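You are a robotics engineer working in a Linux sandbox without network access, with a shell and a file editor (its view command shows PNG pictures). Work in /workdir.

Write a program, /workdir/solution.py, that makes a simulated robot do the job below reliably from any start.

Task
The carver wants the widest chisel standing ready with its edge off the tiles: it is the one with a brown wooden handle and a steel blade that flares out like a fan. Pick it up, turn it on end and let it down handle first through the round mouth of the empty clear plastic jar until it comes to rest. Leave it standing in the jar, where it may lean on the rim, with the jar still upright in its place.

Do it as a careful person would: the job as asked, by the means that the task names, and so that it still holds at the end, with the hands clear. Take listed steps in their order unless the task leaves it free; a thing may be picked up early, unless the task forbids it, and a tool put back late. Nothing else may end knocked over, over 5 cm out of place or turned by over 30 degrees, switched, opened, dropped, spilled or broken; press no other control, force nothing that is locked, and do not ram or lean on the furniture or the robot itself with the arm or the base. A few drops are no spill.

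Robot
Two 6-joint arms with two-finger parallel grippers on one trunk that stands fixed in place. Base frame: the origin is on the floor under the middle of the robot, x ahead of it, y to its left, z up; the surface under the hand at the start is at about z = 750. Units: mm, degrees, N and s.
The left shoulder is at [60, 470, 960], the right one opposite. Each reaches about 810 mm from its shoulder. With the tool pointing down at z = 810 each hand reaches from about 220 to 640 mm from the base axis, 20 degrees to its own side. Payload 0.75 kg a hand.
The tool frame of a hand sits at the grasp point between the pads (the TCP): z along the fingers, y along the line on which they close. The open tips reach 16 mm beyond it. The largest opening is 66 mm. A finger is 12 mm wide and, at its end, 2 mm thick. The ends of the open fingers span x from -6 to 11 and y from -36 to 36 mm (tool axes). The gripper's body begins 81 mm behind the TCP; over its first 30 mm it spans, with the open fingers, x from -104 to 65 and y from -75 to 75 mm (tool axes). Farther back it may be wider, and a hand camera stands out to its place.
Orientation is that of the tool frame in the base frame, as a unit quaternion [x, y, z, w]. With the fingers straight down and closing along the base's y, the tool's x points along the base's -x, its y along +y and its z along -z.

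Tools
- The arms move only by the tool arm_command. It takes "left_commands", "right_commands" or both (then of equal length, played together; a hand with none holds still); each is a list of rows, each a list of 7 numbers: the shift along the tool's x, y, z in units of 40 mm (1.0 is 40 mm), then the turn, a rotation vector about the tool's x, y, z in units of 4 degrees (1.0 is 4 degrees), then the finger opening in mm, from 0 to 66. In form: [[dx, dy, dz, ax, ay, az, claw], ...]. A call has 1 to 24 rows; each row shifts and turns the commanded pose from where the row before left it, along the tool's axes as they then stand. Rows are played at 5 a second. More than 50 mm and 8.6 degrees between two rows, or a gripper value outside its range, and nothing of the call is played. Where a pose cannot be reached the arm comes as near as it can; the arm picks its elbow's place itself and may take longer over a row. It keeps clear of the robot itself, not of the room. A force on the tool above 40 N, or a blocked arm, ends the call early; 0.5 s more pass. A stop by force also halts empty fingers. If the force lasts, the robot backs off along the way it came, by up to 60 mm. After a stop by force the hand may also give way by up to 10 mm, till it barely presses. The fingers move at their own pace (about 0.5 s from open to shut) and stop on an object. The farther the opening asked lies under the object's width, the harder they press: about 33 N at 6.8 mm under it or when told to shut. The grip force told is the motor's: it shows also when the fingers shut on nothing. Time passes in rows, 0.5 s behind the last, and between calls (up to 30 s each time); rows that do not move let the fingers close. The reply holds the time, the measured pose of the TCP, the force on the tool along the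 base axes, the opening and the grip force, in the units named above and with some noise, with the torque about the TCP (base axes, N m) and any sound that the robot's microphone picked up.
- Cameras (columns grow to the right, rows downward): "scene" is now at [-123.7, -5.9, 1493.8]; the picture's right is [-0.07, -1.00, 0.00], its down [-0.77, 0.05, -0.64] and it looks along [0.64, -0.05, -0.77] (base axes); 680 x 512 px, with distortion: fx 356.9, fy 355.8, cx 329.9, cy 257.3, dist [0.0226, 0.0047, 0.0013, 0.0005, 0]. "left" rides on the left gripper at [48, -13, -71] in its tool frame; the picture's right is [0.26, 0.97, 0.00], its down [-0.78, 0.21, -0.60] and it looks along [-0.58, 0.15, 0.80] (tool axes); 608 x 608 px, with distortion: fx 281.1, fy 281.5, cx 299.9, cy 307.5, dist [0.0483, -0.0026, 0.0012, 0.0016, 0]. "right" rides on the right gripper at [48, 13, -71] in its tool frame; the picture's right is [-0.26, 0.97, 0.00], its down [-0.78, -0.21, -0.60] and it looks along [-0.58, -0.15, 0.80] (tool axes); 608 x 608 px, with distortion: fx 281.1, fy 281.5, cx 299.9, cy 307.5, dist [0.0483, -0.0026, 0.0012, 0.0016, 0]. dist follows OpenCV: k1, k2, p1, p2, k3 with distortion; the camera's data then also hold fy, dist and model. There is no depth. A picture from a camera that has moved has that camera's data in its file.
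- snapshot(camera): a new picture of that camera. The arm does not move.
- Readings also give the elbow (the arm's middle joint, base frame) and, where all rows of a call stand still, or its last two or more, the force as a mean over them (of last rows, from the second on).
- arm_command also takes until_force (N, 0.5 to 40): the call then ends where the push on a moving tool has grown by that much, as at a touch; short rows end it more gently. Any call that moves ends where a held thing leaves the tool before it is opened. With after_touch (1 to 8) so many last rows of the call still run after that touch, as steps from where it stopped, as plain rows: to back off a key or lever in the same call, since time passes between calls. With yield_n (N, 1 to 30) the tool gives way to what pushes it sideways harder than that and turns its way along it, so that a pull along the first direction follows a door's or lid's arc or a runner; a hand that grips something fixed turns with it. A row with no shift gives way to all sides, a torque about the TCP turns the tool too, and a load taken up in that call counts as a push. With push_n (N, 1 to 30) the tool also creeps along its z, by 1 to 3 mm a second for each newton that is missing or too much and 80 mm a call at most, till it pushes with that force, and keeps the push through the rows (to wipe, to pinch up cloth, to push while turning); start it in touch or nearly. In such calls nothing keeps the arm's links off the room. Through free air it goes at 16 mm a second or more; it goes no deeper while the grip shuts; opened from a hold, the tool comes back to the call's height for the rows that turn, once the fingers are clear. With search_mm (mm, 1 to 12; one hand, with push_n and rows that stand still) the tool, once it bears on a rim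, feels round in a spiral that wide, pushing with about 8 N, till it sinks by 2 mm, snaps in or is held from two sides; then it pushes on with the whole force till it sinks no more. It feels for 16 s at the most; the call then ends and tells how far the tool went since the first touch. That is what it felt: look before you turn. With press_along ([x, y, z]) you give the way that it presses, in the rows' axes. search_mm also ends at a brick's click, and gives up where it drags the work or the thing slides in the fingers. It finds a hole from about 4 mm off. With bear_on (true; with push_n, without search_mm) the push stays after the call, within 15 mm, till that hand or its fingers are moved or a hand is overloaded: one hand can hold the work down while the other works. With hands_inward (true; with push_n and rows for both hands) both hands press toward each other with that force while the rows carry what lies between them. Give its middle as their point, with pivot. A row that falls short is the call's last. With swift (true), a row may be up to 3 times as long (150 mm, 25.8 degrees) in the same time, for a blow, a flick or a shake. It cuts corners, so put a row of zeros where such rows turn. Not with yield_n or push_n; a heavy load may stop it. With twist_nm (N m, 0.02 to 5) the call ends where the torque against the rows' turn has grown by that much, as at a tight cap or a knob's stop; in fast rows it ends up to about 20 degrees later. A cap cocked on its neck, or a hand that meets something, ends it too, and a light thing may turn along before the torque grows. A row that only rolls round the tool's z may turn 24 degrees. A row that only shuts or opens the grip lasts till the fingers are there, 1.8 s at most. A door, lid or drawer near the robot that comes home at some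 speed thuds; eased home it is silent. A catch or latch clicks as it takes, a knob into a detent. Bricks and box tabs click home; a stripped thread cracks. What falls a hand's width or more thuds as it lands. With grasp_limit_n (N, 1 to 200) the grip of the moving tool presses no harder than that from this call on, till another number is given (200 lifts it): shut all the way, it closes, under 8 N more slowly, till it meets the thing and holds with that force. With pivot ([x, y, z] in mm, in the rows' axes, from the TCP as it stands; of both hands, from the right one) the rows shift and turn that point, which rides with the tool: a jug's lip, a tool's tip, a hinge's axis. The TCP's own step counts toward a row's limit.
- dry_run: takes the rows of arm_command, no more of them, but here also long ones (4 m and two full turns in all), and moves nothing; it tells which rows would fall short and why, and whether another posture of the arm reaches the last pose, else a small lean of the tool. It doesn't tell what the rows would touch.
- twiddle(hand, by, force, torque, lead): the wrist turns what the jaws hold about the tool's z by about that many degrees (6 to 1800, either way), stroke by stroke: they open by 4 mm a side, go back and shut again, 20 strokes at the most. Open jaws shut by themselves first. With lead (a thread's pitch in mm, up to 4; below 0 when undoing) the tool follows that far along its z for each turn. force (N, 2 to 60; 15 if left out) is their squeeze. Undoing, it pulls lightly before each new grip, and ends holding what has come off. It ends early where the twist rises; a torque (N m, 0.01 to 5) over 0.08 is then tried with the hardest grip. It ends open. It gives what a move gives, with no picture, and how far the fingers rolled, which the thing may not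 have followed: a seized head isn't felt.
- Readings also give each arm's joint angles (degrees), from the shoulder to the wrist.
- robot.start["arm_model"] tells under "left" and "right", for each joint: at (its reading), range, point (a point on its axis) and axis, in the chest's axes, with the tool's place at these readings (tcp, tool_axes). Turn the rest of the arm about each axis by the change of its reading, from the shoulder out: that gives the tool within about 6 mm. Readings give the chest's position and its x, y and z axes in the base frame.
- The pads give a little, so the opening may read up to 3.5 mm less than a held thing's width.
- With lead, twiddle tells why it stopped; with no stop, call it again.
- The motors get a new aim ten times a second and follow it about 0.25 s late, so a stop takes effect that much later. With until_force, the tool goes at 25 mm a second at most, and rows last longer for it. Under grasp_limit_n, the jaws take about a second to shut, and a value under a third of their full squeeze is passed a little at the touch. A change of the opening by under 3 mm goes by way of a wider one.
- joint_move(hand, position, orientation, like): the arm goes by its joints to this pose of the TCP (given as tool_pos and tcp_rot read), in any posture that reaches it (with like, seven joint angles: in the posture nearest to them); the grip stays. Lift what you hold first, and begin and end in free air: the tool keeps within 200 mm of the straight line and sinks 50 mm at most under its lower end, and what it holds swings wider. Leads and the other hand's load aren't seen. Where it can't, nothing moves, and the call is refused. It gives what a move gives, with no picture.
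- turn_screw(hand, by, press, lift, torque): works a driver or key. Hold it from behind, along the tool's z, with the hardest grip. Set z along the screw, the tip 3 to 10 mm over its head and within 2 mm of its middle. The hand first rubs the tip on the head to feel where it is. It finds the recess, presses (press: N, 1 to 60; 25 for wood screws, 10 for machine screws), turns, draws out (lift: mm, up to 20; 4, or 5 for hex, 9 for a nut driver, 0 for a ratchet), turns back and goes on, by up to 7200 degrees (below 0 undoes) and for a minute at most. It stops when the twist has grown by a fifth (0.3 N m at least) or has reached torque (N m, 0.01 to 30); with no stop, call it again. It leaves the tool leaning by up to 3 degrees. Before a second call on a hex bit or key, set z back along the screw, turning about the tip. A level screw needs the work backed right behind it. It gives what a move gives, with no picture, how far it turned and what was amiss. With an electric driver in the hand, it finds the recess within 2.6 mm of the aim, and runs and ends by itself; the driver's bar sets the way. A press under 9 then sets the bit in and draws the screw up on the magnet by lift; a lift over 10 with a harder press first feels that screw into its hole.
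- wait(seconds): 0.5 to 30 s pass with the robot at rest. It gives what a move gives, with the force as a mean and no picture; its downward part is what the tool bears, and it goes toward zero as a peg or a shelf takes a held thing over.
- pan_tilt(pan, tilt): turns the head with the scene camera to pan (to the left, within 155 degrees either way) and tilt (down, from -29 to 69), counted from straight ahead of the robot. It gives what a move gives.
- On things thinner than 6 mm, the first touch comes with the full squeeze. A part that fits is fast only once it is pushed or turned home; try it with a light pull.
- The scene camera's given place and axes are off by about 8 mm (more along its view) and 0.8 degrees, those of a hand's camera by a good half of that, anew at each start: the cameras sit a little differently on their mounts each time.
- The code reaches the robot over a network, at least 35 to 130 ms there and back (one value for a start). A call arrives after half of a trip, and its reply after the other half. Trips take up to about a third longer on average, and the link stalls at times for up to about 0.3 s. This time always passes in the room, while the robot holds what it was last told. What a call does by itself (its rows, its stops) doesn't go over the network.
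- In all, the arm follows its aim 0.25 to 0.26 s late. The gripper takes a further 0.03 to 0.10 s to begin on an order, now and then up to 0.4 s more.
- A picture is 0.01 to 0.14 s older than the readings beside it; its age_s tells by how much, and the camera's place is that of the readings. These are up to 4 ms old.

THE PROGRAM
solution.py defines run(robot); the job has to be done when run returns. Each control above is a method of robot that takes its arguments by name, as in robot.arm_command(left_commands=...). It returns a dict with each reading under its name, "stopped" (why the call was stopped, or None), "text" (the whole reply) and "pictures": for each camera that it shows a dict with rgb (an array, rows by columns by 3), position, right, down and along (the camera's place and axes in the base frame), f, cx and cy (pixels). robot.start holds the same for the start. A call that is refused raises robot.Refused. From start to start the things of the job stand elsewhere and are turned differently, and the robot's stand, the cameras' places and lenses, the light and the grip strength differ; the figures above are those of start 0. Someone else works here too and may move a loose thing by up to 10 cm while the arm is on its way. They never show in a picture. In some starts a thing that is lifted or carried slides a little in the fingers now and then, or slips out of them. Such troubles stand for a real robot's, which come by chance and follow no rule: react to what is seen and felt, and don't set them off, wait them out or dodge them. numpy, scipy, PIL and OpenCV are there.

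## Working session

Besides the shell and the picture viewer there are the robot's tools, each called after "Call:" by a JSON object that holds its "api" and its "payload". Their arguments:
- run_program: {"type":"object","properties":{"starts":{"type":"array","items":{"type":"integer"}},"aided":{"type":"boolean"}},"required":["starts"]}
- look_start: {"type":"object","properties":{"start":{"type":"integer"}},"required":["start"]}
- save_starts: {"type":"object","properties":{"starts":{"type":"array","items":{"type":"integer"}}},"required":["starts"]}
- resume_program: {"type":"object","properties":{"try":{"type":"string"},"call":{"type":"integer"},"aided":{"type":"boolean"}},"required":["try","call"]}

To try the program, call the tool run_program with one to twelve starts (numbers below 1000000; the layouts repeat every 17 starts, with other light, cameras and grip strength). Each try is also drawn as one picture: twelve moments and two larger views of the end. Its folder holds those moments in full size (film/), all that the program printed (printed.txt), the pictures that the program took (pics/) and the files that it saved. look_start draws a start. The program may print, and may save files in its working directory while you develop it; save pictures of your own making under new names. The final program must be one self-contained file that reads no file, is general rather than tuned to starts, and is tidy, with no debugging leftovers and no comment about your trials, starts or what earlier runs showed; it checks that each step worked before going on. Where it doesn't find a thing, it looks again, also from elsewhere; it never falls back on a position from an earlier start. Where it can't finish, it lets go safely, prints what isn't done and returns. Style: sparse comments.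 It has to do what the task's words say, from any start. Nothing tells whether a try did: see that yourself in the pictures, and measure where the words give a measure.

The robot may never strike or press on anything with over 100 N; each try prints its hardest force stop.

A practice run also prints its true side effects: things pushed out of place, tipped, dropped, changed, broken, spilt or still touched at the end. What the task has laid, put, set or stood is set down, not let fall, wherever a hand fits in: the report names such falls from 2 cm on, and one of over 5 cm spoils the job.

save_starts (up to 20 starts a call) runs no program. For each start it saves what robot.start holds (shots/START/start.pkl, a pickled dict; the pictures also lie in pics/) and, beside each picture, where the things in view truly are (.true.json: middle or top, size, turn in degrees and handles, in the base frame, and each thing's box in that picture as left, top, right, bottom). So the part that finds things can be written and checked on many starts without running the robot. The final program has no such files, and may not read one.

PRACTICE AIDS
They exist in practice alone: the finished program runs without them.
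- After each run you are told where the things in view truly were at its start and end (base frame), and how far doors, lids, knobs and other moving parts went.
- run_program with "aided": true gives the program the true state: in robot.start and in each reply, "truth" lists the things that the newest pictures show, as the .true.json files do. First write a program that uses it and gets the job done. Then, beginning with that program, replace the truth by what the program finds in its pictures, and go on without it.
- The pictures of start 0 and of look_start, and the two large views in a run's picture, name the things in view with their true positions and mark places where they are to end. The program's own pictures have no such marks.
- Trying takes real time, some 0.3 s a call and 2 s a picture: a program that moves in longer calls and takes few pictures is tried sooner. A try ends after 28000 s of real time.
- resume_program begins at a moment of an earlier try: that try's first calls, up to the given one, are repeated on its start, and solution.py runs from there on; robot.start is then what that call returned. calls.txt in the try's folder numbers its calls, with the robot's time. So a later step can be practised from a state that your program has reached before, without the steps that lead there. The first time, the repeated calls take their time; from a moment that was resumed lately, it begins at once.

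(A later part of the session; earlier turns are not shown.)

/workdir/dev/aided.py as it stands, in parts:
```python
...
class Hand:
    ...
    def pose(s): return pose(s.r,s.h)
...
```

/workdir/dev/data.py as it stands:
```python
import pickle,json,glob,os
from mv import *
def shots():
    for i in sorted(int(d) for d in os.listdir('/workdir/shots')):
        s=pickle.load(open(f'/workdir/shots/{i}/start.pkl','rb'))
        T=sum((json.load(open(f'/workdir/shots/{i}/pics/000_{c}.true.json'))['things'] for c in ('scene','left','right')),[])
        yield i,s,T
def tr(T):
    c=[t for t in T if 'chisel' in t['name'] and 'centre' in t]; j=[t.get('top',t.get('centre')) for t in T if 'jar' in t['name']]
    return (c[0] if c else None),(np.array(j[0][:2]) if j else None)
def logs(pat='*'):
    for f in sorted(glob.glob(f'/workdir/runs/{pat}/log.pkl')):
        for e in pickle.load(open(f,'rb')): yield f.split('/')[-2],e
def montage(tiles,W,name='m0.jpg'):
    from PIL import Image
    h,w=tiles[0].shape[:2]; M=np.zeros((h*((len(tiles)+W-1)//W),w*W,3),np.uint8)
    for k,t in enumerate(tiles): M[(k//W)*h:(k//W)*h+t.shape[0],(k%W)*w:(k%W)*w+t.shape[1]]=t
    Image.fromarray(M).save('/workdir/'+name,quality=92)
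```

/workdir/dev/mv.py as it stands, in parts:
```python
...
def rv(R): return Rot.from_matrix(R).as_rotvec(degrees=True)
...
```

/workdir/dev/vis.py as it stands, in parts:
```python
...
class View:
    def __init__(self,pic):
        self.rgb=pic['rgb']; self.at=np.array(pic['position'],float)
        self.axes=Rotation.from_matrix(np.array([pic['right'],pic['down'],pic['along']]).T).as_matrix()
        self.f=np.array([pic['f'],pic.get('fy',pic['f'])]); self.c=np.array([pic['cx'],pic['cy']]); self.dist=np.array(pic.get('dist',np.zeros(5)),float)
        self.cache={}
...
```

View /workdir/m0.jpg

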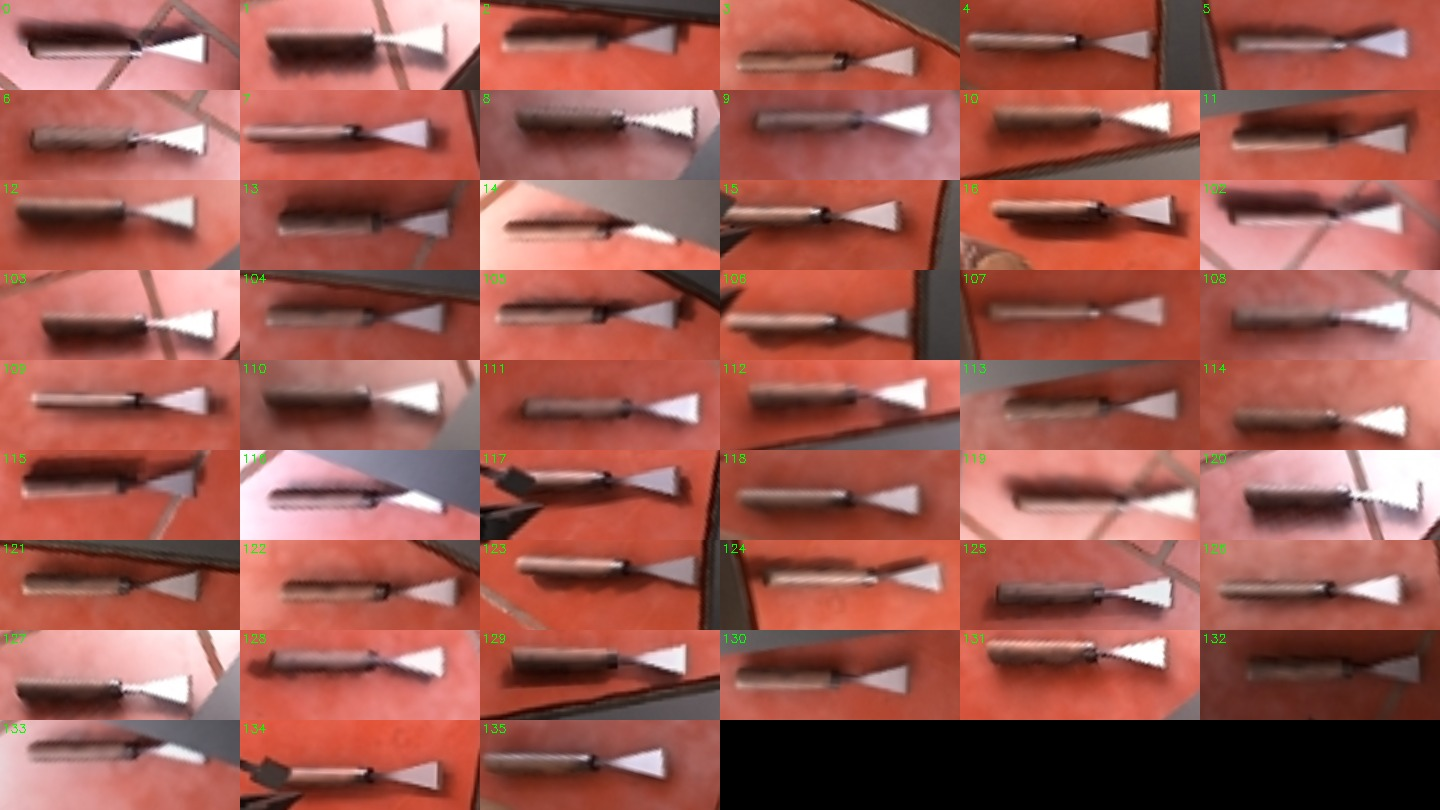

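View /workdir/m1.jpg

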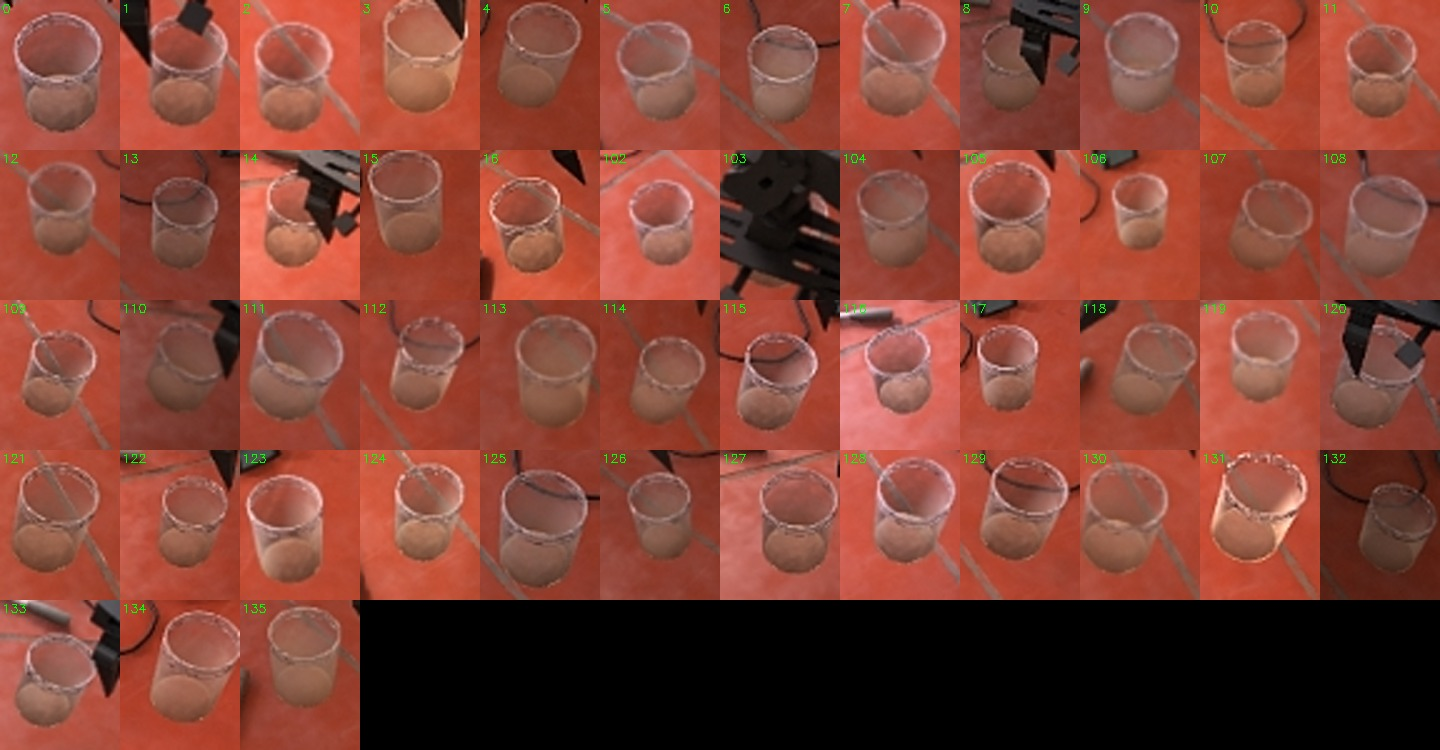

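```bash
cd /workdir/dev; cat > t8.py <<'E'
from data import *
tiles=[]
for d,e in logs('006_start[15]'):
    if e['tag'] in ('h60','h10','lift') and e['cam']!='scene':
        im=(255*(e['pic']['rgb']/255.)**.6).astype(np.uint8)[0:380,200:420]
        tiles.append(cv2.resize(im,None,fx=1.25,fy=1.25,interpolation=cv2.INTER_CUBIC) if 0 else im)
tiles=[cv2.resize(t,None,fx=2.2,fy=2.2,interpolation=cv2.INTER_CUBIC) for t in tiles[:1]+tiles[3:5]]
montage(tiles,3)
E
python t8.py
```

```text
(no output)
```

View /workdir/m0.jpg

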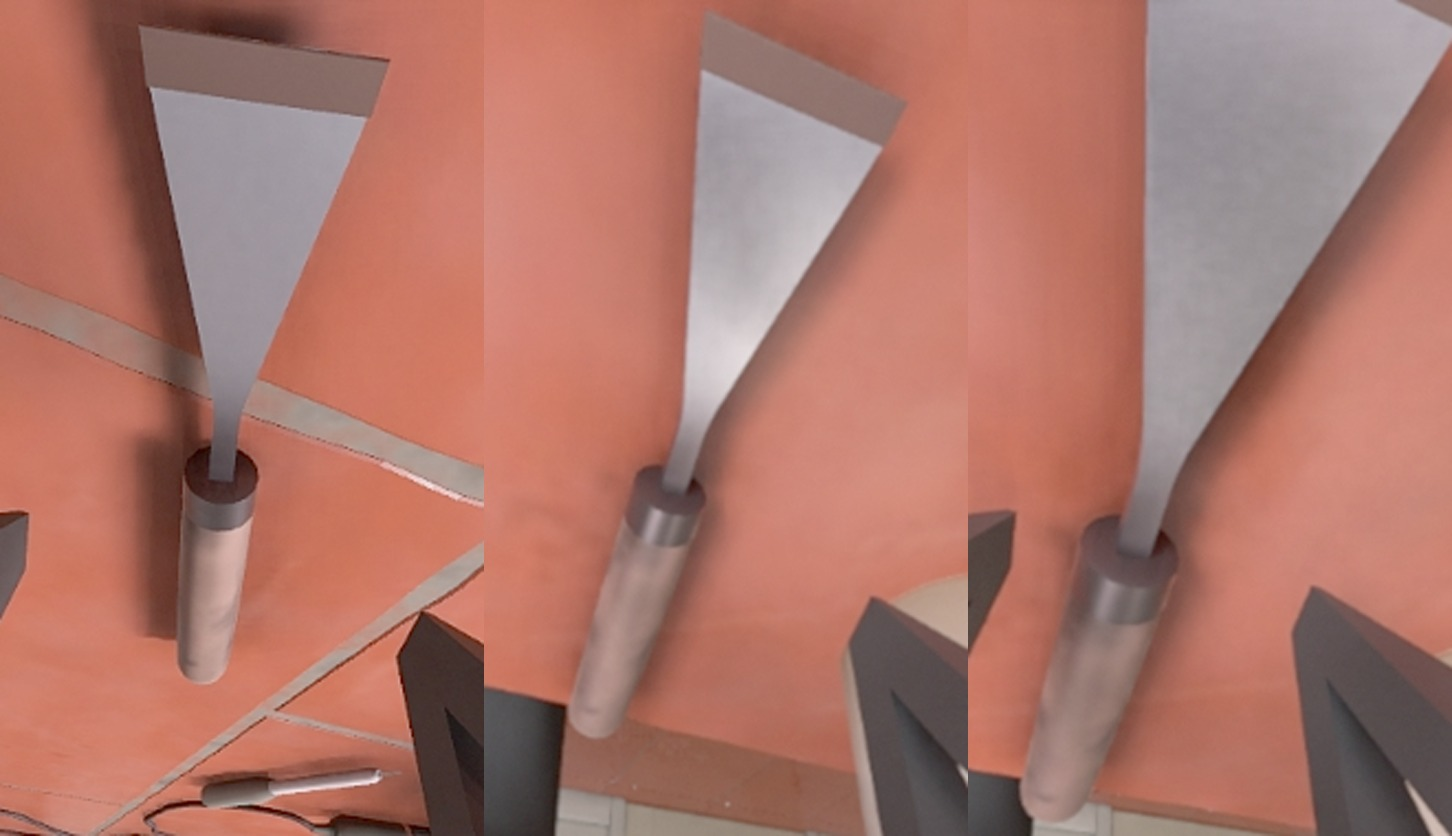

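```bash
cd /workdir/dev; cat > see.py <<'E'
import cv2
import numpy as np
from scipy.spatial.transform import Rotation

UP = np.array([0, 0, 1.])
TABLE, AXIS_Z, FLOOR, RIM = 750., 759.5, 753., 844.
LENGTH, JAR_R = 177., 37.
PAR = dict(r0=9.3, r1=9.3, r2=8.8, r3=8.2, wood=96., fer=106., neck=123., hw=3., bev=172., top=1.5, ew=15., bw=13.9, ez=-1.)


def turn(v):
    return Rotation.from_rotvec(v, degrees=True).as_matrix()


def unit(v):
    return v / (np.linalg.norm(v, axis=-1, keepdims=True) + 1e-9)


def blur(image, sigma):
    return cv2.GaussianBlur(image, (0, 0), sigma)


def lookup(image, uv):
    flat = np.asarray(uv, np.float32).reshape(-1, uv.shape[-2], 2)
    parts = [cv2.remap(image, flat[i:i + 30000], None, cv2.INTER_LINEAR) for i in range(0, len(flat), 30000)]
    return np.concatenate(parts).reshape(uv.shape[:-1] + image.shape[2:])


def evolve(score, spread, scales, draws=3000, size=96, rounds=14):
    rng = np.random.default_rng(0)
    spread = np.asarray(spread, float)
    X = rng.normal(size=(draws, len(spread))) * spread
    for scale in scales:
        S = score(X, scale)
        keep = np.argsort(-S)[:size]
        X, S = X[keep], S[keep]
        for _ in range(rounds):
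            a, b = rng.integers(size, size=(2, size))
            lead = np.argsort(-S)[rng.integers(size // 6, size=size)]
            Y = X + rng.uniform(.2, .9, (size, 1)) * (X[lead] - X + X[a] - X[b])
            Y += rng.normal(size=X.shape) * spread * .004 * scale
            T = score(Y, scale)
            won = T > S
            X[won], S[won] = Y[won], T[won]
    return X[S.argmax()], S.max()


EPS = [.04, .012]
def edge_maps(rgb, seen):
    """Per pixel: direction of a colour edge (as a double angle) and the way in which it gets paler."""
    r, g, b = cv2.split(blur(np.log(rgb.astype(np.float32) + 20), .8))
    layers = cv2.merge([(r + g + b) / 3, 2.5 * (g - r), 2 * (b - g)])
    dy, dx = np.gradient(layers, axis=(0, 1))
    size = np.sqrt((dx * dx + dy * dy).sum(-1)) + 1e-6
    crest = (size / cv2.dilate(size, np.ones((3, 3)))) ** 2 * seen
    k = crest / (size * (size + EPS[0]))
    pale = crest / (np.hypot(dx[..., 1], dy[..., 1]) + EPS[0])
    return cv2.merge([(dx * dx - dy * dy).sum(-1) * k, 2 * (dx * dy).sum(-1) * k, dx[..., 1] * pale, dy[..., 1] * pale]).astype(np.float32)


def spread_out(maps, scale):
    return blur(maps, scale) * (.5 + scale)


def probes(uv, weights):
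    """Where outline pieces lie in a picture and what each expects of the edge maps there."""
    x, y = np.moveaxis(unit(uv[..., 1, :] - uv[..., 0, :]), -1, 0)
    edge, pale = weights.T / weights[:, 0].sum()
    return uv.mean(-2), np.stack([edge * (y * y - x * x), -2 * edge * x * y, pale * y, -pale * x], -1)


class View:
    def __init__(self, pic):
        self.rgb, self.at = pic['rgb'], np.array(pic['position'], float)
        self.axes = Rotation.from_matrix(np.array([pic['right'], pic['down'], pic['along']]).T).as_matrix()
        self.f, self.c = np.array([pic['f'], pic.get('fy', pic['f'])]), np.array([pic['cx'], pic['cy']])
        self.dist = np.array(pic.get('dist', np.zeros(5)), float)
        self.seen = np.ones(self.rgb.shape[:2], np.float32)
        self.maps = {}

    def project(self, points):
        q = (points - self.at) @ self.axes
        z = np.maximum(q[..., 2], 1.)
        x, y = q[..., 0] / z, q[..., 1] / z
        k1, k2, p1, p2, k3 = self.dist
        r = np.minimum(x * x + y * y, 4)
        k = 1 + r * (k1 + r * (k2 + r * k3))
        return np.stack([x * k + 2 * p1 * x * y + p2 * (r + 2 * x * x), y * k + 2 * p2 * x * y + p1 * (r + 2 * y * y)], -1) * self.f + self.c

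    def match(self, pieces, weights, scale):
        if scale not in self.maps:
            if 0 not in self.maps: self.maps[0] = edge_maps(self.rgb, self.seen)
            self.maps[scale] = spread_out(self.maps[0], scale)
        uv, expect = probes(self.project(pieces), weights)
        return (lookup(self.maps[scale], uv) * expect).sum((-1, -2))


def chain(corners, counts):
    c = np.array(corners, float)
    p = np.concatenate([np.linspace(a, b, n, endpoint=False) for a, b, n in zip(c, c[1:], counts)] + [c[-1:]])
    return np.stack([p[:-1], p[1:]], 1)


def arc(r, start, end, n):
    a = np.radians(np.linspace(start, end, n + 1))
    return chain(np.stack([0 * a, r * np.cos(a), r * np.sin(a)], 1), [1] * n)


def mirrored(pieces):
    return np.concatenate([pieces, pieces[:, ::-1] * [1, -1, 1]])


def chisel_model(P=PAR):
    g = type('g', (), P)
    sides = mirrored(chain([(2, -g.r0, 0), (48, -g.r1, 0), (g.wood, -g.r2, 0)], [5, 5]))
    fer = mirrored(chain([(g.wood, -g.r3, 0), (g.fer, -g.r3, 0)], [1]))
    butt = arc(g.r0, 30, 150, 3)
    band = arc(g.r3, 20, 160, 3) + [g.wood, 0, 0]
    collar = arc(g.r3, 20, 160, 3) + [g.fer, 0, 0]
    back = np.concatenate([arc(g.r3, 180, 230, 1), arc(g.r3, 310, 360, 1)]) + [g.fer, 0, 0]
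    fan = mirrored(chain([(g.fer + 6, -g.hw, g.top), (g.neck, -g.hw, g.top), (g.bev, -g.bw, g.top), (LENGTH, -g.ew, g.ez)], [2, 8, 1]))
    bevel = chain([(g.bev, -g.bw, g.top), (g.bev, g.bw, g.top)], [4])
    edge = chain([(LENGTH, -g.ew, g.ez), (LENGTH, g.ew, g.ez)], [4])
    parts = [(sides, 1, .5, 1), (fer, 1, .3, 1), (butt, 1.3, .5, 1), (band, 1, 0, 1), (collar, .5, 0, 1), (back, 1, 0, 1), (fan, 1, 1, 0), (bevel, .7, .3, 0), (edge, 1, .5, 0)]
    return np.concatenate([p[0] for p in parts]), np.concatenate([np.tile(p[1:], (len(p[0]), 1)) for p in parts])


MODEL = list(chisel_model())


def chisel_outline(eye, butt, axes):
    pieces, info = MODEL
    u = axes[..., 0]
    side = unit(np.cross(eye - butt, u))
    facing = np.stack([u, side, np.cross(u, side)], -1)
    out = [np.tensordot(A, pieces[info[:, 2] == k], (-1, -1)) for k, A in ((1, facing), (0, axes))]
    return np.moveaxis(np.concatenate(out, -2), -3, -1) + butt[..., None, None, :]


def fit_chisel(view, butt, axes, spread, scales, draws=3000, about=100., prior=.004):
    spread = np.array(spread, float)
    def placed(X):
        A = axes @ turn(X[..., 3:] * [0, 1, 1]) @ turn(X[..., 3:] * [1, 0, 0])
        return butt + about * (axes[:, 0] - A[..., 0]) + X[..., :3], A
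    def score(X, scale):
        return view.match(chisel_outline(view.at, *placed(X)), MODEL[1][:, :2], scale) - prior * ((X / spread) ** 2).sum(1)
    x, s = evolve(score, spread, scales, draws)
    return (*placed(x), s)


def search_chisel(view, count=6, step=3.):
    xs, ys = np.arange(130, 660, step), np.arange(560, -480, -step)
    grid = np.stack([*np.meshgrid(xs, ys), np.full((len(ys), len(xs)), AXIS_Z)], -1)
    uv = view.project(grid)
    fine = step * view.f[0] / np.linalg.norm(view.at - [350, view.at[1], AXIS_Z])
    seen = cv2.erode((lookup(view.seen, uv) > .99).astype(np.float32), np.ones((5, 5)))
    maps = spread_out(edge_maps(lookup(blur(view.rgb, .4 * fine), uv), seen), 1)
    best, yaws = np.zeros(seen.shape), np.zeros(seen.shape)
    h, w = seen.shape; pad = cv2.copyMakeBorder(maps, 34, 34, 34, 34, cv2.BORDER_CONSTANT)
    for yaw in range(0, 360, 4):
        A = turn(UP * yaw)
        at, expect = probes(chisel_outline(UP * 1000, -A[:, 0] * LENGTH / 2, A)[..., :2] * [1, -1] / step + 34, MODEL[1][:, :2])
        kernel = np.zeros((69, 69, 4), np.float32)
        np.add.at(kernel, tuple(np.round(at).astype(int).T[::-1]), expect)
        score = sum(cv2.filter2D(maps[..., k], -1, kernel[..., k], borderType=cv2.BORDER_CONSTANT) for k in range(4))
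        yaws[score > best] = yaw
        best = np.maximum(best, score)
    out = []
    for _ in range(count):
        i = np.unravel_index(best.argmax(), best.shape)
        A = turn(UP * yaws[i])
        out.append((grid[i] - A[:, 0] * LENGTH / 2, A, best[i]))
        best[np.linalg.norm(grid - grid[i], axis=-1) < 20] = 0
    return out


def draw(view, pieces, colour=(0, 255, 0), k=2, im=None):
    if im is None: im = cv2.resize((255 * (view.rgb / 255.) ** .7).astype(np.uint8), None, fx=k, fy=k, interpolation=cv2.INTER_CUBIC)
    for a, b in ((view.project(pieces) + .5) * k - .5):
        m = (a + b) / 2; a = m + (a - m) * .6; b = m + (b - m) * .6
        cv2.line(im, tuple((a * 8).clip(-1e5,1e5).astype(int).tolist()), tuple((b * 8).clip(-1e5,1e5).astype(int).tolist()), colour, 1, cv2.LINE_AA, 3)
    return im
E
cat > t9.py <<'E'
from data import *
from see import *
import time
t=time.time()
for i,s,T in shots():
    c,j=tr(T); v=View(s['pictures']['scene'])
    if c is None: continue
    C=search_chisel(v,4); o=''
    for b,A,sc in C:
        b,A,s2=fit_chisel(v,b,A,[4,4,1,15,.5,3],(1.5,.7),200)
        e=np.linalg.norm((b+88.5*A[:,0])[:2]-c['centre'][:2]); dy=(np.degrees(np.arctan2(A[1,0],A[0,0]))-c['yaw']+180)%360-180
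        o+=f" {'*' if e<35 and abs(dy)<8 else ('~' if e<100 else ' ')}{sc:.2f}/{s2:.2f}"
    print(i,o)
print(time.time()-t)
E
python t9.py
```

```text
0   0.79/0.62 *0.73/0.63  0.65/0.56  0.63/0.49
1   0.79/0.64  0.71/0.63 *0.67/0.61  0.63/0.49
2  *0.95/0.83  0.76/0.61  0.69/0.58  0.64/0.52
3  *0.91/0.80  0.72/0.55  0.67/0.62  0.64/0.60
4  *1.01/0.91  0.70/0.53  0.63/0.53 ~0.60/0.58
5  *1.02/0.87  0.66/0.58 *0.64/0.77  0.63/0.56
6  *0.91/0.80  0.68/0.53  0.66/0.64  0.63/0.57
7  *0.91/0.85  0.64/0.43  0.62/0.56  0.60/0.55
8  *0.73/0.59  0.69/0.56  0.63/0.57  0.62/0.57
9  *0.93/0.81  0.71/0.55  0.69/0.62 *0.67/0.74
10  *1.00/0.89  0.81/0.64  0.68/0.57  0.67/0.59
11  *0.98/0.85  0.77/0.60  0.67/0.58  0.65/0.52
12  *0.94/0.86  0.83/0.63  0.70/0.61  0.63/0.54
13  *0.91/0.76  0.64/0.57 ~0.60/0.58  0.60/0.54
14   0.66/0.53  0.64/0.53  0.61/0.52  0.57/0.49
15  *0.93/0.81 ~0.64/0.56 ~0.62/0.46 ~0.58/0.48
16  *0.92/0.84  0.70/0.61  0.59/0.50  0.58/0.51
102   0.78/0.61 *0.76/0.64  0.71/0.59  0.70/0.58
103  *0.78/0.71  0.75/0.55  0.64/0.54  0.63/0.57
104  *1.04/0.92  0.79/0.61  0.74/0.63  0.66/0.58
105  *0.91/0.83  0.79/0.66  0.69/0.58 ~0.60/0.55
106  *0.99/0.90 ~0.66/0.48  0.65/0.57 *0.65/0.79
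107  *1.02/0.85 *0.65/0.77  0.63/0.54  0.61/0.57
108  *0.94/0.84  0.75/0.60  0.71/0.61 *0.66/0.72
109  *0.87/0.72  0.73/0.59  0.72/0.60  0.67/0.58
110  *0.78/0.68  0.77/0.60  0.69/0.57  0.69/0.62
111  *1.01/0.86  0.74/0.58  0.71/0.60  0.68/0.62
112  *0.98/0.89  0.71/0.53  0.68/0.48  0.68/0.56
113  *0.97/0.85  0.74/0.56  0.70/0.62 *0.61/0.74
114  *0.84/0.74  0.69/0.63  0.69/0.54  0.66/0.63
115  *0.87/0.73  0.64/0.49  0.63/0.56  0.60/0.55
116   0.72/0.58  0.65/0.57  0.62/0.56  0.60/0.56
117  *0.87/0.80 ~0.62/0.50  0.59/0.52  0.56/0.53
118  *1.00/0.92  0.77/0.70  0.69/0.68 ~0.62/0.57
119   0.80/0.64 *0.77/0.65  0.72/0.63  0.68/0.56
120   0.75/0.57  0.63/0.52  0.62/0.52  0.60/0.52
121  *1.02/0.89  0.58/0.54  0.58/0.48 ~0.56/0.53
122  *0.86/0.71  0.74/0.70  0.70/0.55  0.64/0.60
123  *0.99/0.95  0.60/0.43 ~0.60/0.56  0.59/0.48
124  *1.01/0.85  0.64/0.54 *0.63/0.76  0.62/0.48
125  *0.99/0.86  0.69/0.56  0.66/0.56  0.61/0.48
126  *0.80/0.69  0.65/0.48  0.61/0.58  0.60/0.50
127   0.71/0.57 *0.67/0.59  0.64/0.53  0.61/0.52
128  *0.96/0.81  0.77/0.61  0.72/0.60  0.66/0.60
129  *1.02/0.94  0.65/0.61  0.62/0.53  0.61/0.53
130  *1.00/0.92  0.75/0.59  0.66/0.57 *0.64/0.82
131  *0.85/0.83  0.73/0.59  0.63/0.58  0.62/0.59
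132  *0.98/0.78  0.67/0.59  0.63/0.56  0.62/0.53
133   0.80/0.59  0.67/0.55  0.65/0.53  0.64/0.60
134  *0.89/0.86 ~0.60/0.55 ~0.59/0.58 ~0.53/0.44
135  *1.01/0.92 ~0.61/0.54  0.59/0.52  0.58/0.48
127.20227789878845
```

```bash
cd /workdir/dev; cat > t10.py <<'E'
from data import *
from see import *
D=[]
def crop(v,b,A):
    a,c=np.meshgrid(np.arange(-30,210,2.),np.arange(-44,45,2.))
    return lookup(v.rgb,v.project(b+a[...,None]*A[:,0]+c[...,None]*np.cross(UP,A[:,0])))
for i,s,T in shots():
  c,j=tr(T)
  for cam in ('scene','left','right'):
    v=View(s['pictures'][cam])
    if c is None: continue
    for b,A,sc in search_chisel(v,8 if cam=='scene' else 4):
        if sc<.3: continue
        b,A,s2=fit_chisel(v,b,A,[4,4,1 if cam=='scene' else 8,15,.5 if cam=='scene' else 2,3],(1.5,.7) if cam=='scene' else (3,1.5,.7),200)
        e=np.linalg.norm((b+88.5*A[:,0])[:2]-c['centre'][:2]); dy=(np.degrees(np.arctan2(A[1,0],A[0,0]))-c['yaw']+180)%360-180
        D.append(dict(i=i,cam=cam,b=b,A=A,sc=sc,s2=s2,ok=e<40 and abs(dy)<10,e=e,crop=crop(v,b,A)))
pickle.dump(D,open('cands.pkl','wb'))
tiles=[]
F=sorted([d for d in D if not d['ok']],key=lambda d:-d['s2'])[:120:2]+sorted([d for d in D if d['ok']],key=lambda d:d['s2'])[:36]
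for d in F:
    im=cv2.resize(d['crop'],None,fx=1.5,fy=1.5); cv2.putText(im,f"{d['i']}{d['cam'][0]} {d['s2']:.2f}",(2,11),0,.4,(0,255,0) if d['ok'] else (0,255,255)); tiles.append(im)
montage(tiles,8)
E
python t10.py
```

```text
(no output)
```

View /workdir/m0.jpg

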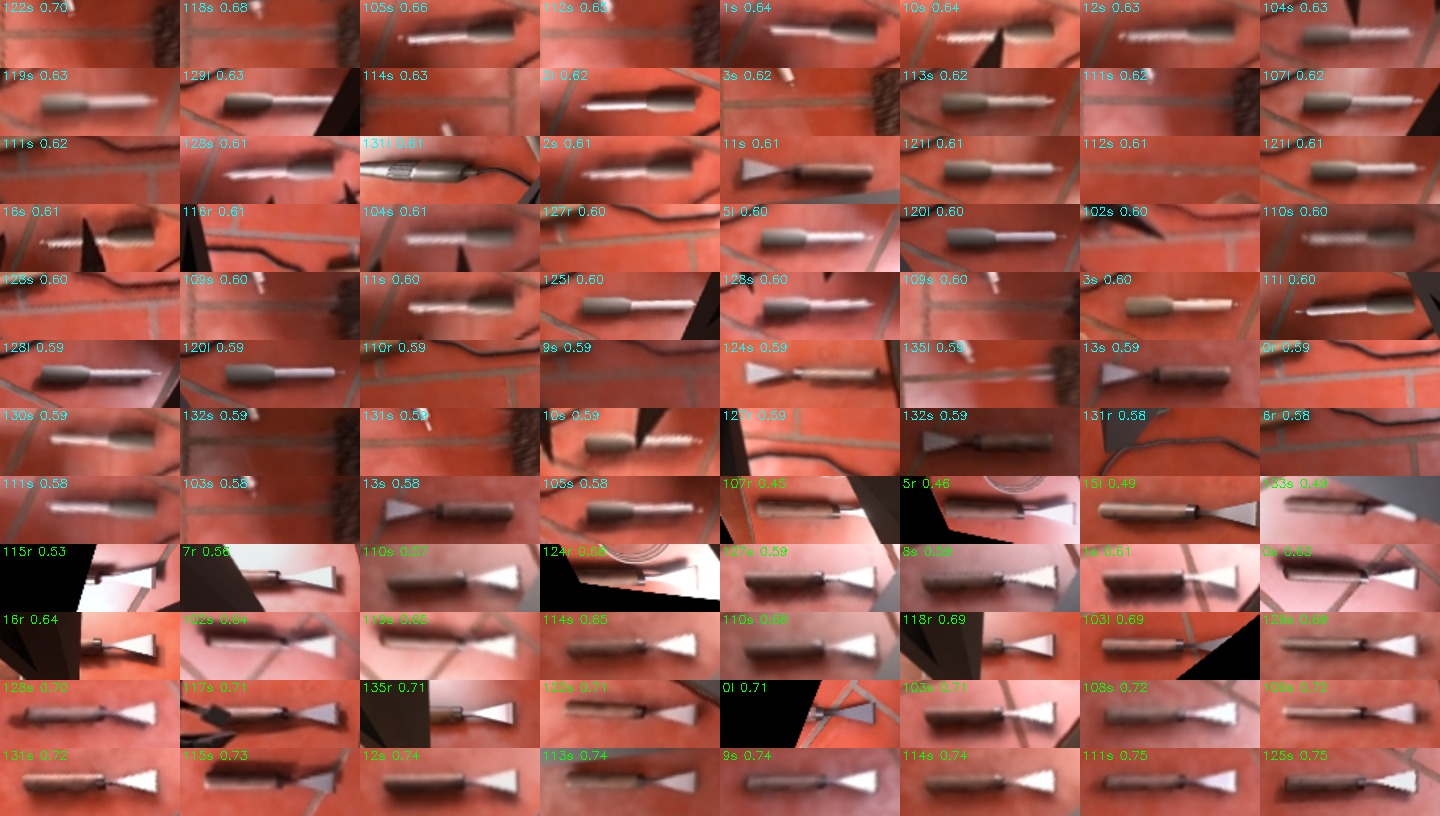

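```bash
cd /workdir/dev; cat > t11.py <<'E'
from data import *
from see import *
D=pickle.load(open('cands.pkl','rb'))
a,c=np.meshgrid(np.arange(-30,210,2.),np.arange(-44,45,2.))
half=np.interp(a,[0,106,107,123,177],[9,9,3,3,15],0,0)
M=blur((np.abs(c)<half).astype(np.float32),1)
def ncc(x,m): return np.corrcoef(x,m)[0,1]
for d in D:
    L=np.log(d['crop'].astype(np.float32)+20); r,g,b=cv2.split(L)
    W=(a>110)&(a<188)&(np.abs(c)<24); H=(a>-14)&(a<100)&(np.abs(c)<22)
    bl=(M>.8)&(a>135); hd=(M>.8)&(a<90)
    B=d['crop'][...,2].astype(float)
    fb=ncc(B[W],M[W]); fp=ncc((b-r)[W],M[W])
    X=np.c_[L[H],np.ones(H.sum())]; fit=X@np.linalg.lstsq(X,M[H],rcond=None)[0]; fh=ncc(fit,M[H])
    X=np.c_[L[W],np.ones(W.sum())]; fit=X@np.linalg.lstsq(X,M[W],rcond=None)[0]; fw=ncc(fit,M[W])
    d['f']=np.nan_to_num(np.array([d['s2'],fb,fp,fh,fw,np.median((r-b)[bl]),np.median((r-b)[hd])-np.median((r-b)[bl]),np.median(g[bl])-np.median(g[hd])]))
    f=d['f']; d['q']=f[0]+.5*(f[1]+f[2])/2+.25*f[3]+np.clip(f[6]-.15,-.3,0)*2+np.clip(.25-f[5],-1,0)
np.set_printoptions(precision=2,suppress=True,linewidth=150)
for d in sorted([d for d in D if d['ok']],key=lambda d:d['q'])[:18]: print('T',d['i'],d['cam'],d['f'],round(d['q'],2))
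for d in sorted([d for d in D if not d['ok']],key=lambda d:-d['q'])[:14]: print('F',d['i'],d['cam'],d['f'],round(d['q'],2),round(d['e']))
F=np.array([d['f'] for d in D if d['ok']]); print(np.percentile(F,[5,50,95],axis=0))
E
python t11.py 2>&1 | grep -v Warn | grep -v "c /="
```

```text
T 115 right [ 0.53  0.45  0.54  0.19  0.69 -0.01  0.01  2.62] 0.55
T 5 right [0.46 0.13 0.49 0.58 0.64 0.03 0.33 0.97] 0.77
T 107 right [ 0.45  0.09  0.48  0.73  0.58  0.23  0.26 -0.18] 0.78
T 119 left [ 0.81  0.75  0.83  0.65  0.89  0.11 -0.11  1.99] 0.85
T 7 right [ 0.56  0.55  0.64  0.12  0.86 -0.02  0.31  1.56] 0.89
T 0 left [ 0.71  0.68  0.82  0.31  0.89 -0.03  0.03  2.05] 0.92
T 133 scene [ 0.49  0.67  0.46  0.65  0.65 -0.03  0.3   0.37] 0.93
T 15 left [ 0.49  0.45  0.51  0.92  0.56  0.19  0.15 -0.12] 0.95
T 124 right [0.58 0.52 0.55 0.58 0.58 0.   0.41 1.35] 0.99
T 102 left [ 0.82  0.6   0.82  0.62  0.88 -0.01  0.01  1.77] 1.05
T 16 right [0.64 0.75 0.88 0.14 0.93 0.01 0.49 2.04] 1.08
T 103 left [ 0.69  0.25  0.46  0.98  0.68  0.    0.44 -1.84] 1.11
T 118 right [0.69 0.77 0.82 0.13 0.92 0.07 0.31 1.67] 1.12
T 135 right [0.71 0.75 0.72 0.25 0.83 0.04 0.37 1.58] 1.14
T 1 scene [0.61 0.62 0.77 0.81 0.89 0.02 0.41 1.15] 1.16
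T 8 scene [0.59 0.72 0.82 0.75 0.92 0.04 0.23 0.85] 1.16
T 127 scene [0.59 0.62 0.83 0.85 0.93 0.   0.35 0.98] 1.16
T 110 scene [0.57 0.84 0.86 0.78 0.87 0.   0.32 0.89] 1.19
F 132 scene [0.56 0.57 0.69 0.75 0.77 0.2  0.47 0.44] 1.06 147
F 115 left [0.63 0.57 0.68 0.66 0.69 0.15 0.12 0.25] 1.06 212
F 115 scene [0.56 0.49 0.74 0.71 0.82 0.1  0.48 0.21] 1.05 127
F 2 left [0.58 0.56 0.74 0.54 0.77 0.2  0.19 0.15] 1.04 335
F 13 scene [0.57 0.48 0.68 0.69 0.78 0.11 0.49 0.44] 1.03 136
F 111 scene [ 0.58  0.39  0.74  0.65  0.84  0.2   0.16 -0.06] 1.03 205
F 5 scene [0.56 0.63 0.58 0.81 0.67 0.29 0.29 0.65] 1.03 425
F 12 left [0.53 0.62 0.74 0.56 0.78 0.22 0.42 0.26] 1.01 185
F 133 scene [ 0.59  0.31  0.74  0.64  0.83  0.19  0.16 -0.05] 1.01 254
F 105 left [0.54 0.7  0.71 0.47 0.84 0.16 0.45 0.5 ] 1.01 284
F 1 scene [0.64 0.31 0.73 0.58 0.81 0.28 0.28 0.11] 1.01 267
F 16 left [0.53 0.51 0.54 0.84 0.58 0.21 0.17 0.23] 1.0 346
F 133 scene [0.5  0.67 0.76 0.6  0.77 0.17 0.35 0.46] 1.0 261
F 125 left [0.55 0.5  0.76 0.52 0.8  0.22 0.17 0.14] 1.0 163
[[ 0.58  0.5   0.53  0.55  0.68 -0.03  0.18  0.07]
 [ 0.85  0.87  0.93  0.94  0.95  0.04  0.33  0.57]
 [ 1.11  0.93  0.97  0.98  0.98  0.16  0.44  1.57]]
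```

```bash
cd /workdir/dev; cat >> see.py <<'E'


FINGER = np.array([(12.1, 15.4, -10), (7.9, .6, 16), (-2.7, .6, 16), (-19.8, 5.7, -28)])
FINGER_SHADE = np.array([(18.9, 39, -52), (7.9, .6, 16), (-2.7, .6, 16), (-33, 9.6, -62), (-33, 120, -62), (18.9, 120, -52)])


def fit_mount(view, p, R, width):
    pieces = mirrored((chain(FINGER, [11, 5, 17]) + [0, width / 2, 0])[:, ::-1]) @ R.T + p
    light = {k: blur(np.log(view.rgb[..., 0].astype(np.float32) + 30), .6 * k) for k in (10, 4, 1.5, 1)}
    def score(X, k):
        uv = view.project(pieces - (X @ R.T)[:, None, None])
        out = unit(uv[:, :, 1] - uv[:, :, 0])[..., ::-1] * [k, -k]
        contrast = lookup(light[k], uv.mean(2) + out) - lookup(light[k], uv.mean(2) - out)
        return np.tanh(contrast / 1.2).mean(1) - (X ** 2).sum(1) / 13000
    return evolve(score, [4, 4, 4], light, 1000, 48)


def shade(view, p, R, width):
    for side in (1, -1):
        outline = chain([*FINGER_SHADE, FINGER_SHADE[0]], [12] * 6)[:, 0] + [0, width / 2, 0]
        cv2.fillPoly(view.seen, [view.project(outline * [1, side, 1] @ R.T + p).round().astype(np.int32)], 0)
    view.seen = cv2.erode(view.seen, np.ones((7, 7)))
E
cat > t12.py <<'E'
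from data import *
from see import *
import time,collections
np.set_printoptions(precision=1,suppress=True,linewidth=170)
L=collections.defaultdict(list)
for d,e in logs():
    if e['cam']!='scene': L[d].append(e)
rng=np.random.default_rng(1); tiles=[]; OUT=[]
for d,Es in L.items():
    h=Es[0]['cam']; ms=[]
    for e in Es:
        w=e['r'][h+'_grip_width']
        if w>60: ms.append(np.r_[fit_mount(View(e['pic']),*pose(e['r'],h),w)])
    ms=np.array(ms); m=np.median(ms,0)[:3]; print(d,h,'mount',m,ms[:,:3].std(0),(ms[:,3]*100).round())
    for e in Es:
        if e['tag'] not in ('over','h110','h60','h28','h10','h0'): continue
        c,j=tr(e['truth'])
        if c is None: continue
        p,R=pose(e['r'],h); v=View(e['pic']); v.at+=R@m; shade(v,p,R,e['r'][h+'_grip_width'])
        A0=turn(UP*c['yaw']); b0=np.array([*c['centre'][:2],AXIS_Z])-88.5*A0[:,0]
        t=time.time()
        b,A,s=fit_chisel(v,b0+rng.normal(size=3)*[8,8,0],A0,[14,14,9,14,3.5,4],(12,6,3,1.5,.8),4000)
        g=b+100*A[:,0]
        print('  ',e['tag'],f'{s:.2f} t{time.time()-t:.1f}','g-true',g-b0-100*A0[:,0],'rot',rv(A0.T@A),'in tool',R.T@(g-p),'true tilt',c['tilt'])
        OUT.append((v,b,A,s))
        if e['tag'] in ('h110','h10'):
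            im=draw(v,chisel_outline(v.at,b,A),k=1); im[v.seen==0]//=2; tiles.append(im[:400,170:460])
montage(tiles,5); pickle.dump(OUT,open('fits.pkl','wb'))
E
python t12.py
```

```text
005_start0 left mount [-1.6 -1.1 -1.8] [1.  1.9 3.6] [35. 36. 37. 40.]
   h110 0.95 t0.7 g-true [-0.2  7.1  0.6] rot [ 3.9  0.9 -1.3] in tool [ -2.7  -8.6 119.6] true tilt 0
   h0 0.70 t0.6 g-true [-4.1  4.4  1.7] rot [-7.1  1.7 -1.7] in tool [-11.5  -7.4  16.7] true tilt 0
006_start1 left mount [ 5.2 -1.2 -6.6] [1.3 1.  3.3] [49. 36. 43. 45. 48.]
   over 0.75 t0.6 g-true [-0.9 -4.1  2. ] rot [11.  -4.8  4.6] in tool [ 29.    3.8 167.2] true tilt 0
   h110 1.05 t0.6 g-true [-2.6  0.1 -0.7] rot [ 3.8 -0.4  2.9] in tool [ -0.5  -3.1 119.7] true tilt 0
   h60 0.79 t0.6 g-true [-10.5   5.2  12.6] rot [ 0.7 -5.6  3.8] in tool [ 3.1 -3.  51.8] true tilt 0
   h28 0.86 t0.6 g-true [ 4.5 -6.  -6. ] rot [1.3 1.4 3.4] in tool [-4.1 -1.5 47.1] true tilt 0
   h10 0.77 t0.6 g-true [ 3.1 -4.8 -3.9] rot [-2.8  0.9  3.4] in tool [-2.8 -2.7 25.2] true tilt 0
   h0 0.75 t0.8 g-true [ 3.3 -4.7 -3.5] rot [-1.2  0.9  3.4] in tool [-4.4 -2.6 17.6] true tilt 0
006_start2 right mount [-0.4 -4.4  4.1] [0.1 0.2 0.3] [33. 35. 36. 37.]
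   over 1.11 t0.6 g-true [ 0.6 -0.3 -6.3] rot [ 3.5 -1.6  2.3] in tool [ 18.2 -13.5 179.4] true tilt 0
   h110 1.15 t0.6 g-true [-1.9  2.2 -7.7] rot [-2.  -0.7  2.4] in tool [ -0.4  -1.  125.5] true tilt 0
   h60 1.08 t0.6 g-true [-2.5  3.5 -5.9] rot [ 1.7 -0.5  2.6] in tool [-1.1  0.7 75.3] true tilt 0
   h28 0.91 t0.6 g-true [ -2.9  11.7 -11.1] rot [4.1 1.2 2.3] in tool [-5.4  1.7 54.5] true tilt 0
   h10 0.89 t0.6 g-true [-2.2  4.7 -5.8] rot [ 3.3 -0.1  2.5] in tool [-2.4  0.9 27.5] true tilt 0
   h0 0.87 t0.6 g-true [-2.4  6.6 -6.7] rot [-2.6  0.3  2.7] in tool [-1.1  2.5 26.6] true tilt 0
006_start4 right mount [-6.   4.2 12.9] [2.3 0.4 4.5] [42. 36. 37. 37. 38.]
   over 0.96 t0.6 g-true [ 25.3  12.2 -16. ] rot [2.5 5.6 5.6] in tool [ 17.   13.8 197.8] true tilt 0
   h110 1.12 t0.8 g-true [ 9.9 15.6 -3.8] rot [3.3 2.2 6. ] in tool [ -7.7  14.8 126.6] true tilt 0
   h60 0.92 t0.6 g-true [ 17.2  14.7 -13.3] rot [4.5 4.2 6.1] in tool [-9.6 16.4 88.6] true tilt 0
   h28 0.86 t0.6 g-true [ 4.3 14.3 -5.5] rot [1.2 1.9 6.4] in tool [-0.9 14.4 43.7] true tilt 0
   h10 0.73 t0.6 g-true [ 11.4  12.9 -11.1] rot [8.9 4.  6.3] in tool [-4.9 12.9 35.7] true tilt 0
   h0 0.81 t0.6 g-true [ 3. 14. -6.] rot [2.6 2.  6.6] in tool [-3.1 12.8 21.2] true tilt 0
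006_start5 left mount [ 3.1  4.2 -7.6] [0.1 0.2 0.2] [22. 33. 36. 38.]
   over 1.23 t0.6 g-true [-5.5  7.8  6.3] rot [ 2.6  0.5 -4.6] in tool [  5.  -12.5 172.5] true tilt 0
   h110 1.21 t0.6 g-true [-3.   6.6  6. ] rot [ 1.5  1.4 -3.9] in tool [ -4.7  -2.  100.9] true tilt 0
   h60 1.18 t0.6 g-true [-1.4  5.3  3.7] rot [-0.   2.  -3.7] in tool [-3.5 -3.5 61.3] true tilt 0
   h28 0.92 t0.6 g-true [-6.3  2.6 -3.8] rot [-4.6  4.7 -3.7] in tool [-4.3 -6.1 47.2] true tilt 0
   h10 0.66 t0.6 g-true [-6.8  1.2 -7.9] rot [-4.4 -7.9 -3.9] in tool [-3.2 -6.1 32.5] true tilt 0
   h0 0.64 t0.6 g-true [-7.   0.3 -1.5] rot [-8.4 -0.9 -3. ] in tool [-7.9 -4.2 19.8] true tilt 0
006_start6 left mount [ 2.7 -3.6  3.3] [0.1 0.2 0.2] [37. 41. 42. 45.]
   over 0.84 t0.6 g-true [ -0.8  -6.3 -36.5] rot [14.4  1.3 -1.6] in tool [ 34.   -4.5 216.9] true tilt 0
   h110 1.13 t0.6 g-true [-6.8  4.5 -9.1] rot [-1.9 -2.7 -1.8] in tool [  5.6  -5.7 123.1] true tilt 0
   h60 1.10 t0.6 g-true [-7.5  0.5 -6. ] rot [ 0.8 -2.4 -2.2] in tool [ 2.6 -8.2 74. ] true tilt 0
   h28 1.02 t0.6 g-true [-8.1 -2.2 -5.3] rot [-1.1 -1.9 -2.4] in tool [-0.2 -7.9 42.1] true tilt 0
   h10 0.96 t0.6 g-true [-8.2 -3.4 -4.2] rot [ 0.2 -1.8 -2.5] in tool [-1.5 -8.7 25.2] true tilt 0
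   h0 0.98 t0.6 g-true [-8.2 -4.1 -3.8] rot [-1.  -1.7 -2.5] in tool [ -6.7 -10.1  13.4] true tilt 0
006_start8 left mount [0.8 7.2 4. ] [0.2 0.2 0.2] [42. 37. 39. 42. 41.]
   over 0.96 t0.6 g-true [  1.4  -8.9 -17.7] rot [11.9  1.8 -0.3] in tool [ 34.7  12.9 190.4] true tilt 0
   h110 1.14 t0.6 g-true [-1.6 -4.5 -1.1] rot [ 3.4 -0.6  0.2] in tool [ -1.6  -5.7 120.5] true tilt 0
   h60 1.07 t0.6 g-true [ 8.8 -5.7  4.1] rot [0.7 1.8 0.6] in tool [-15.7  -2.7  68.6] true tilt 0
   h28 1.01 t0.6 g-true [12.2 -2.3  4.1] rot [-2.2  2.3  1.3] in tool [-11.9   3.8  38.6] true tilt 0
   h10 0.97 t0.6 g-true [12.6 -1.1  4.3] rot [-0.1  2.4  1.4] in tool [-12.5   7.5  20.4] true tilt 0
   h0 0.94 t0.6 g-true [13. -1.  4.] rot [0.2 2.5 1.3] in tool [-12.5   7.1  20.3] true tilt 0
```

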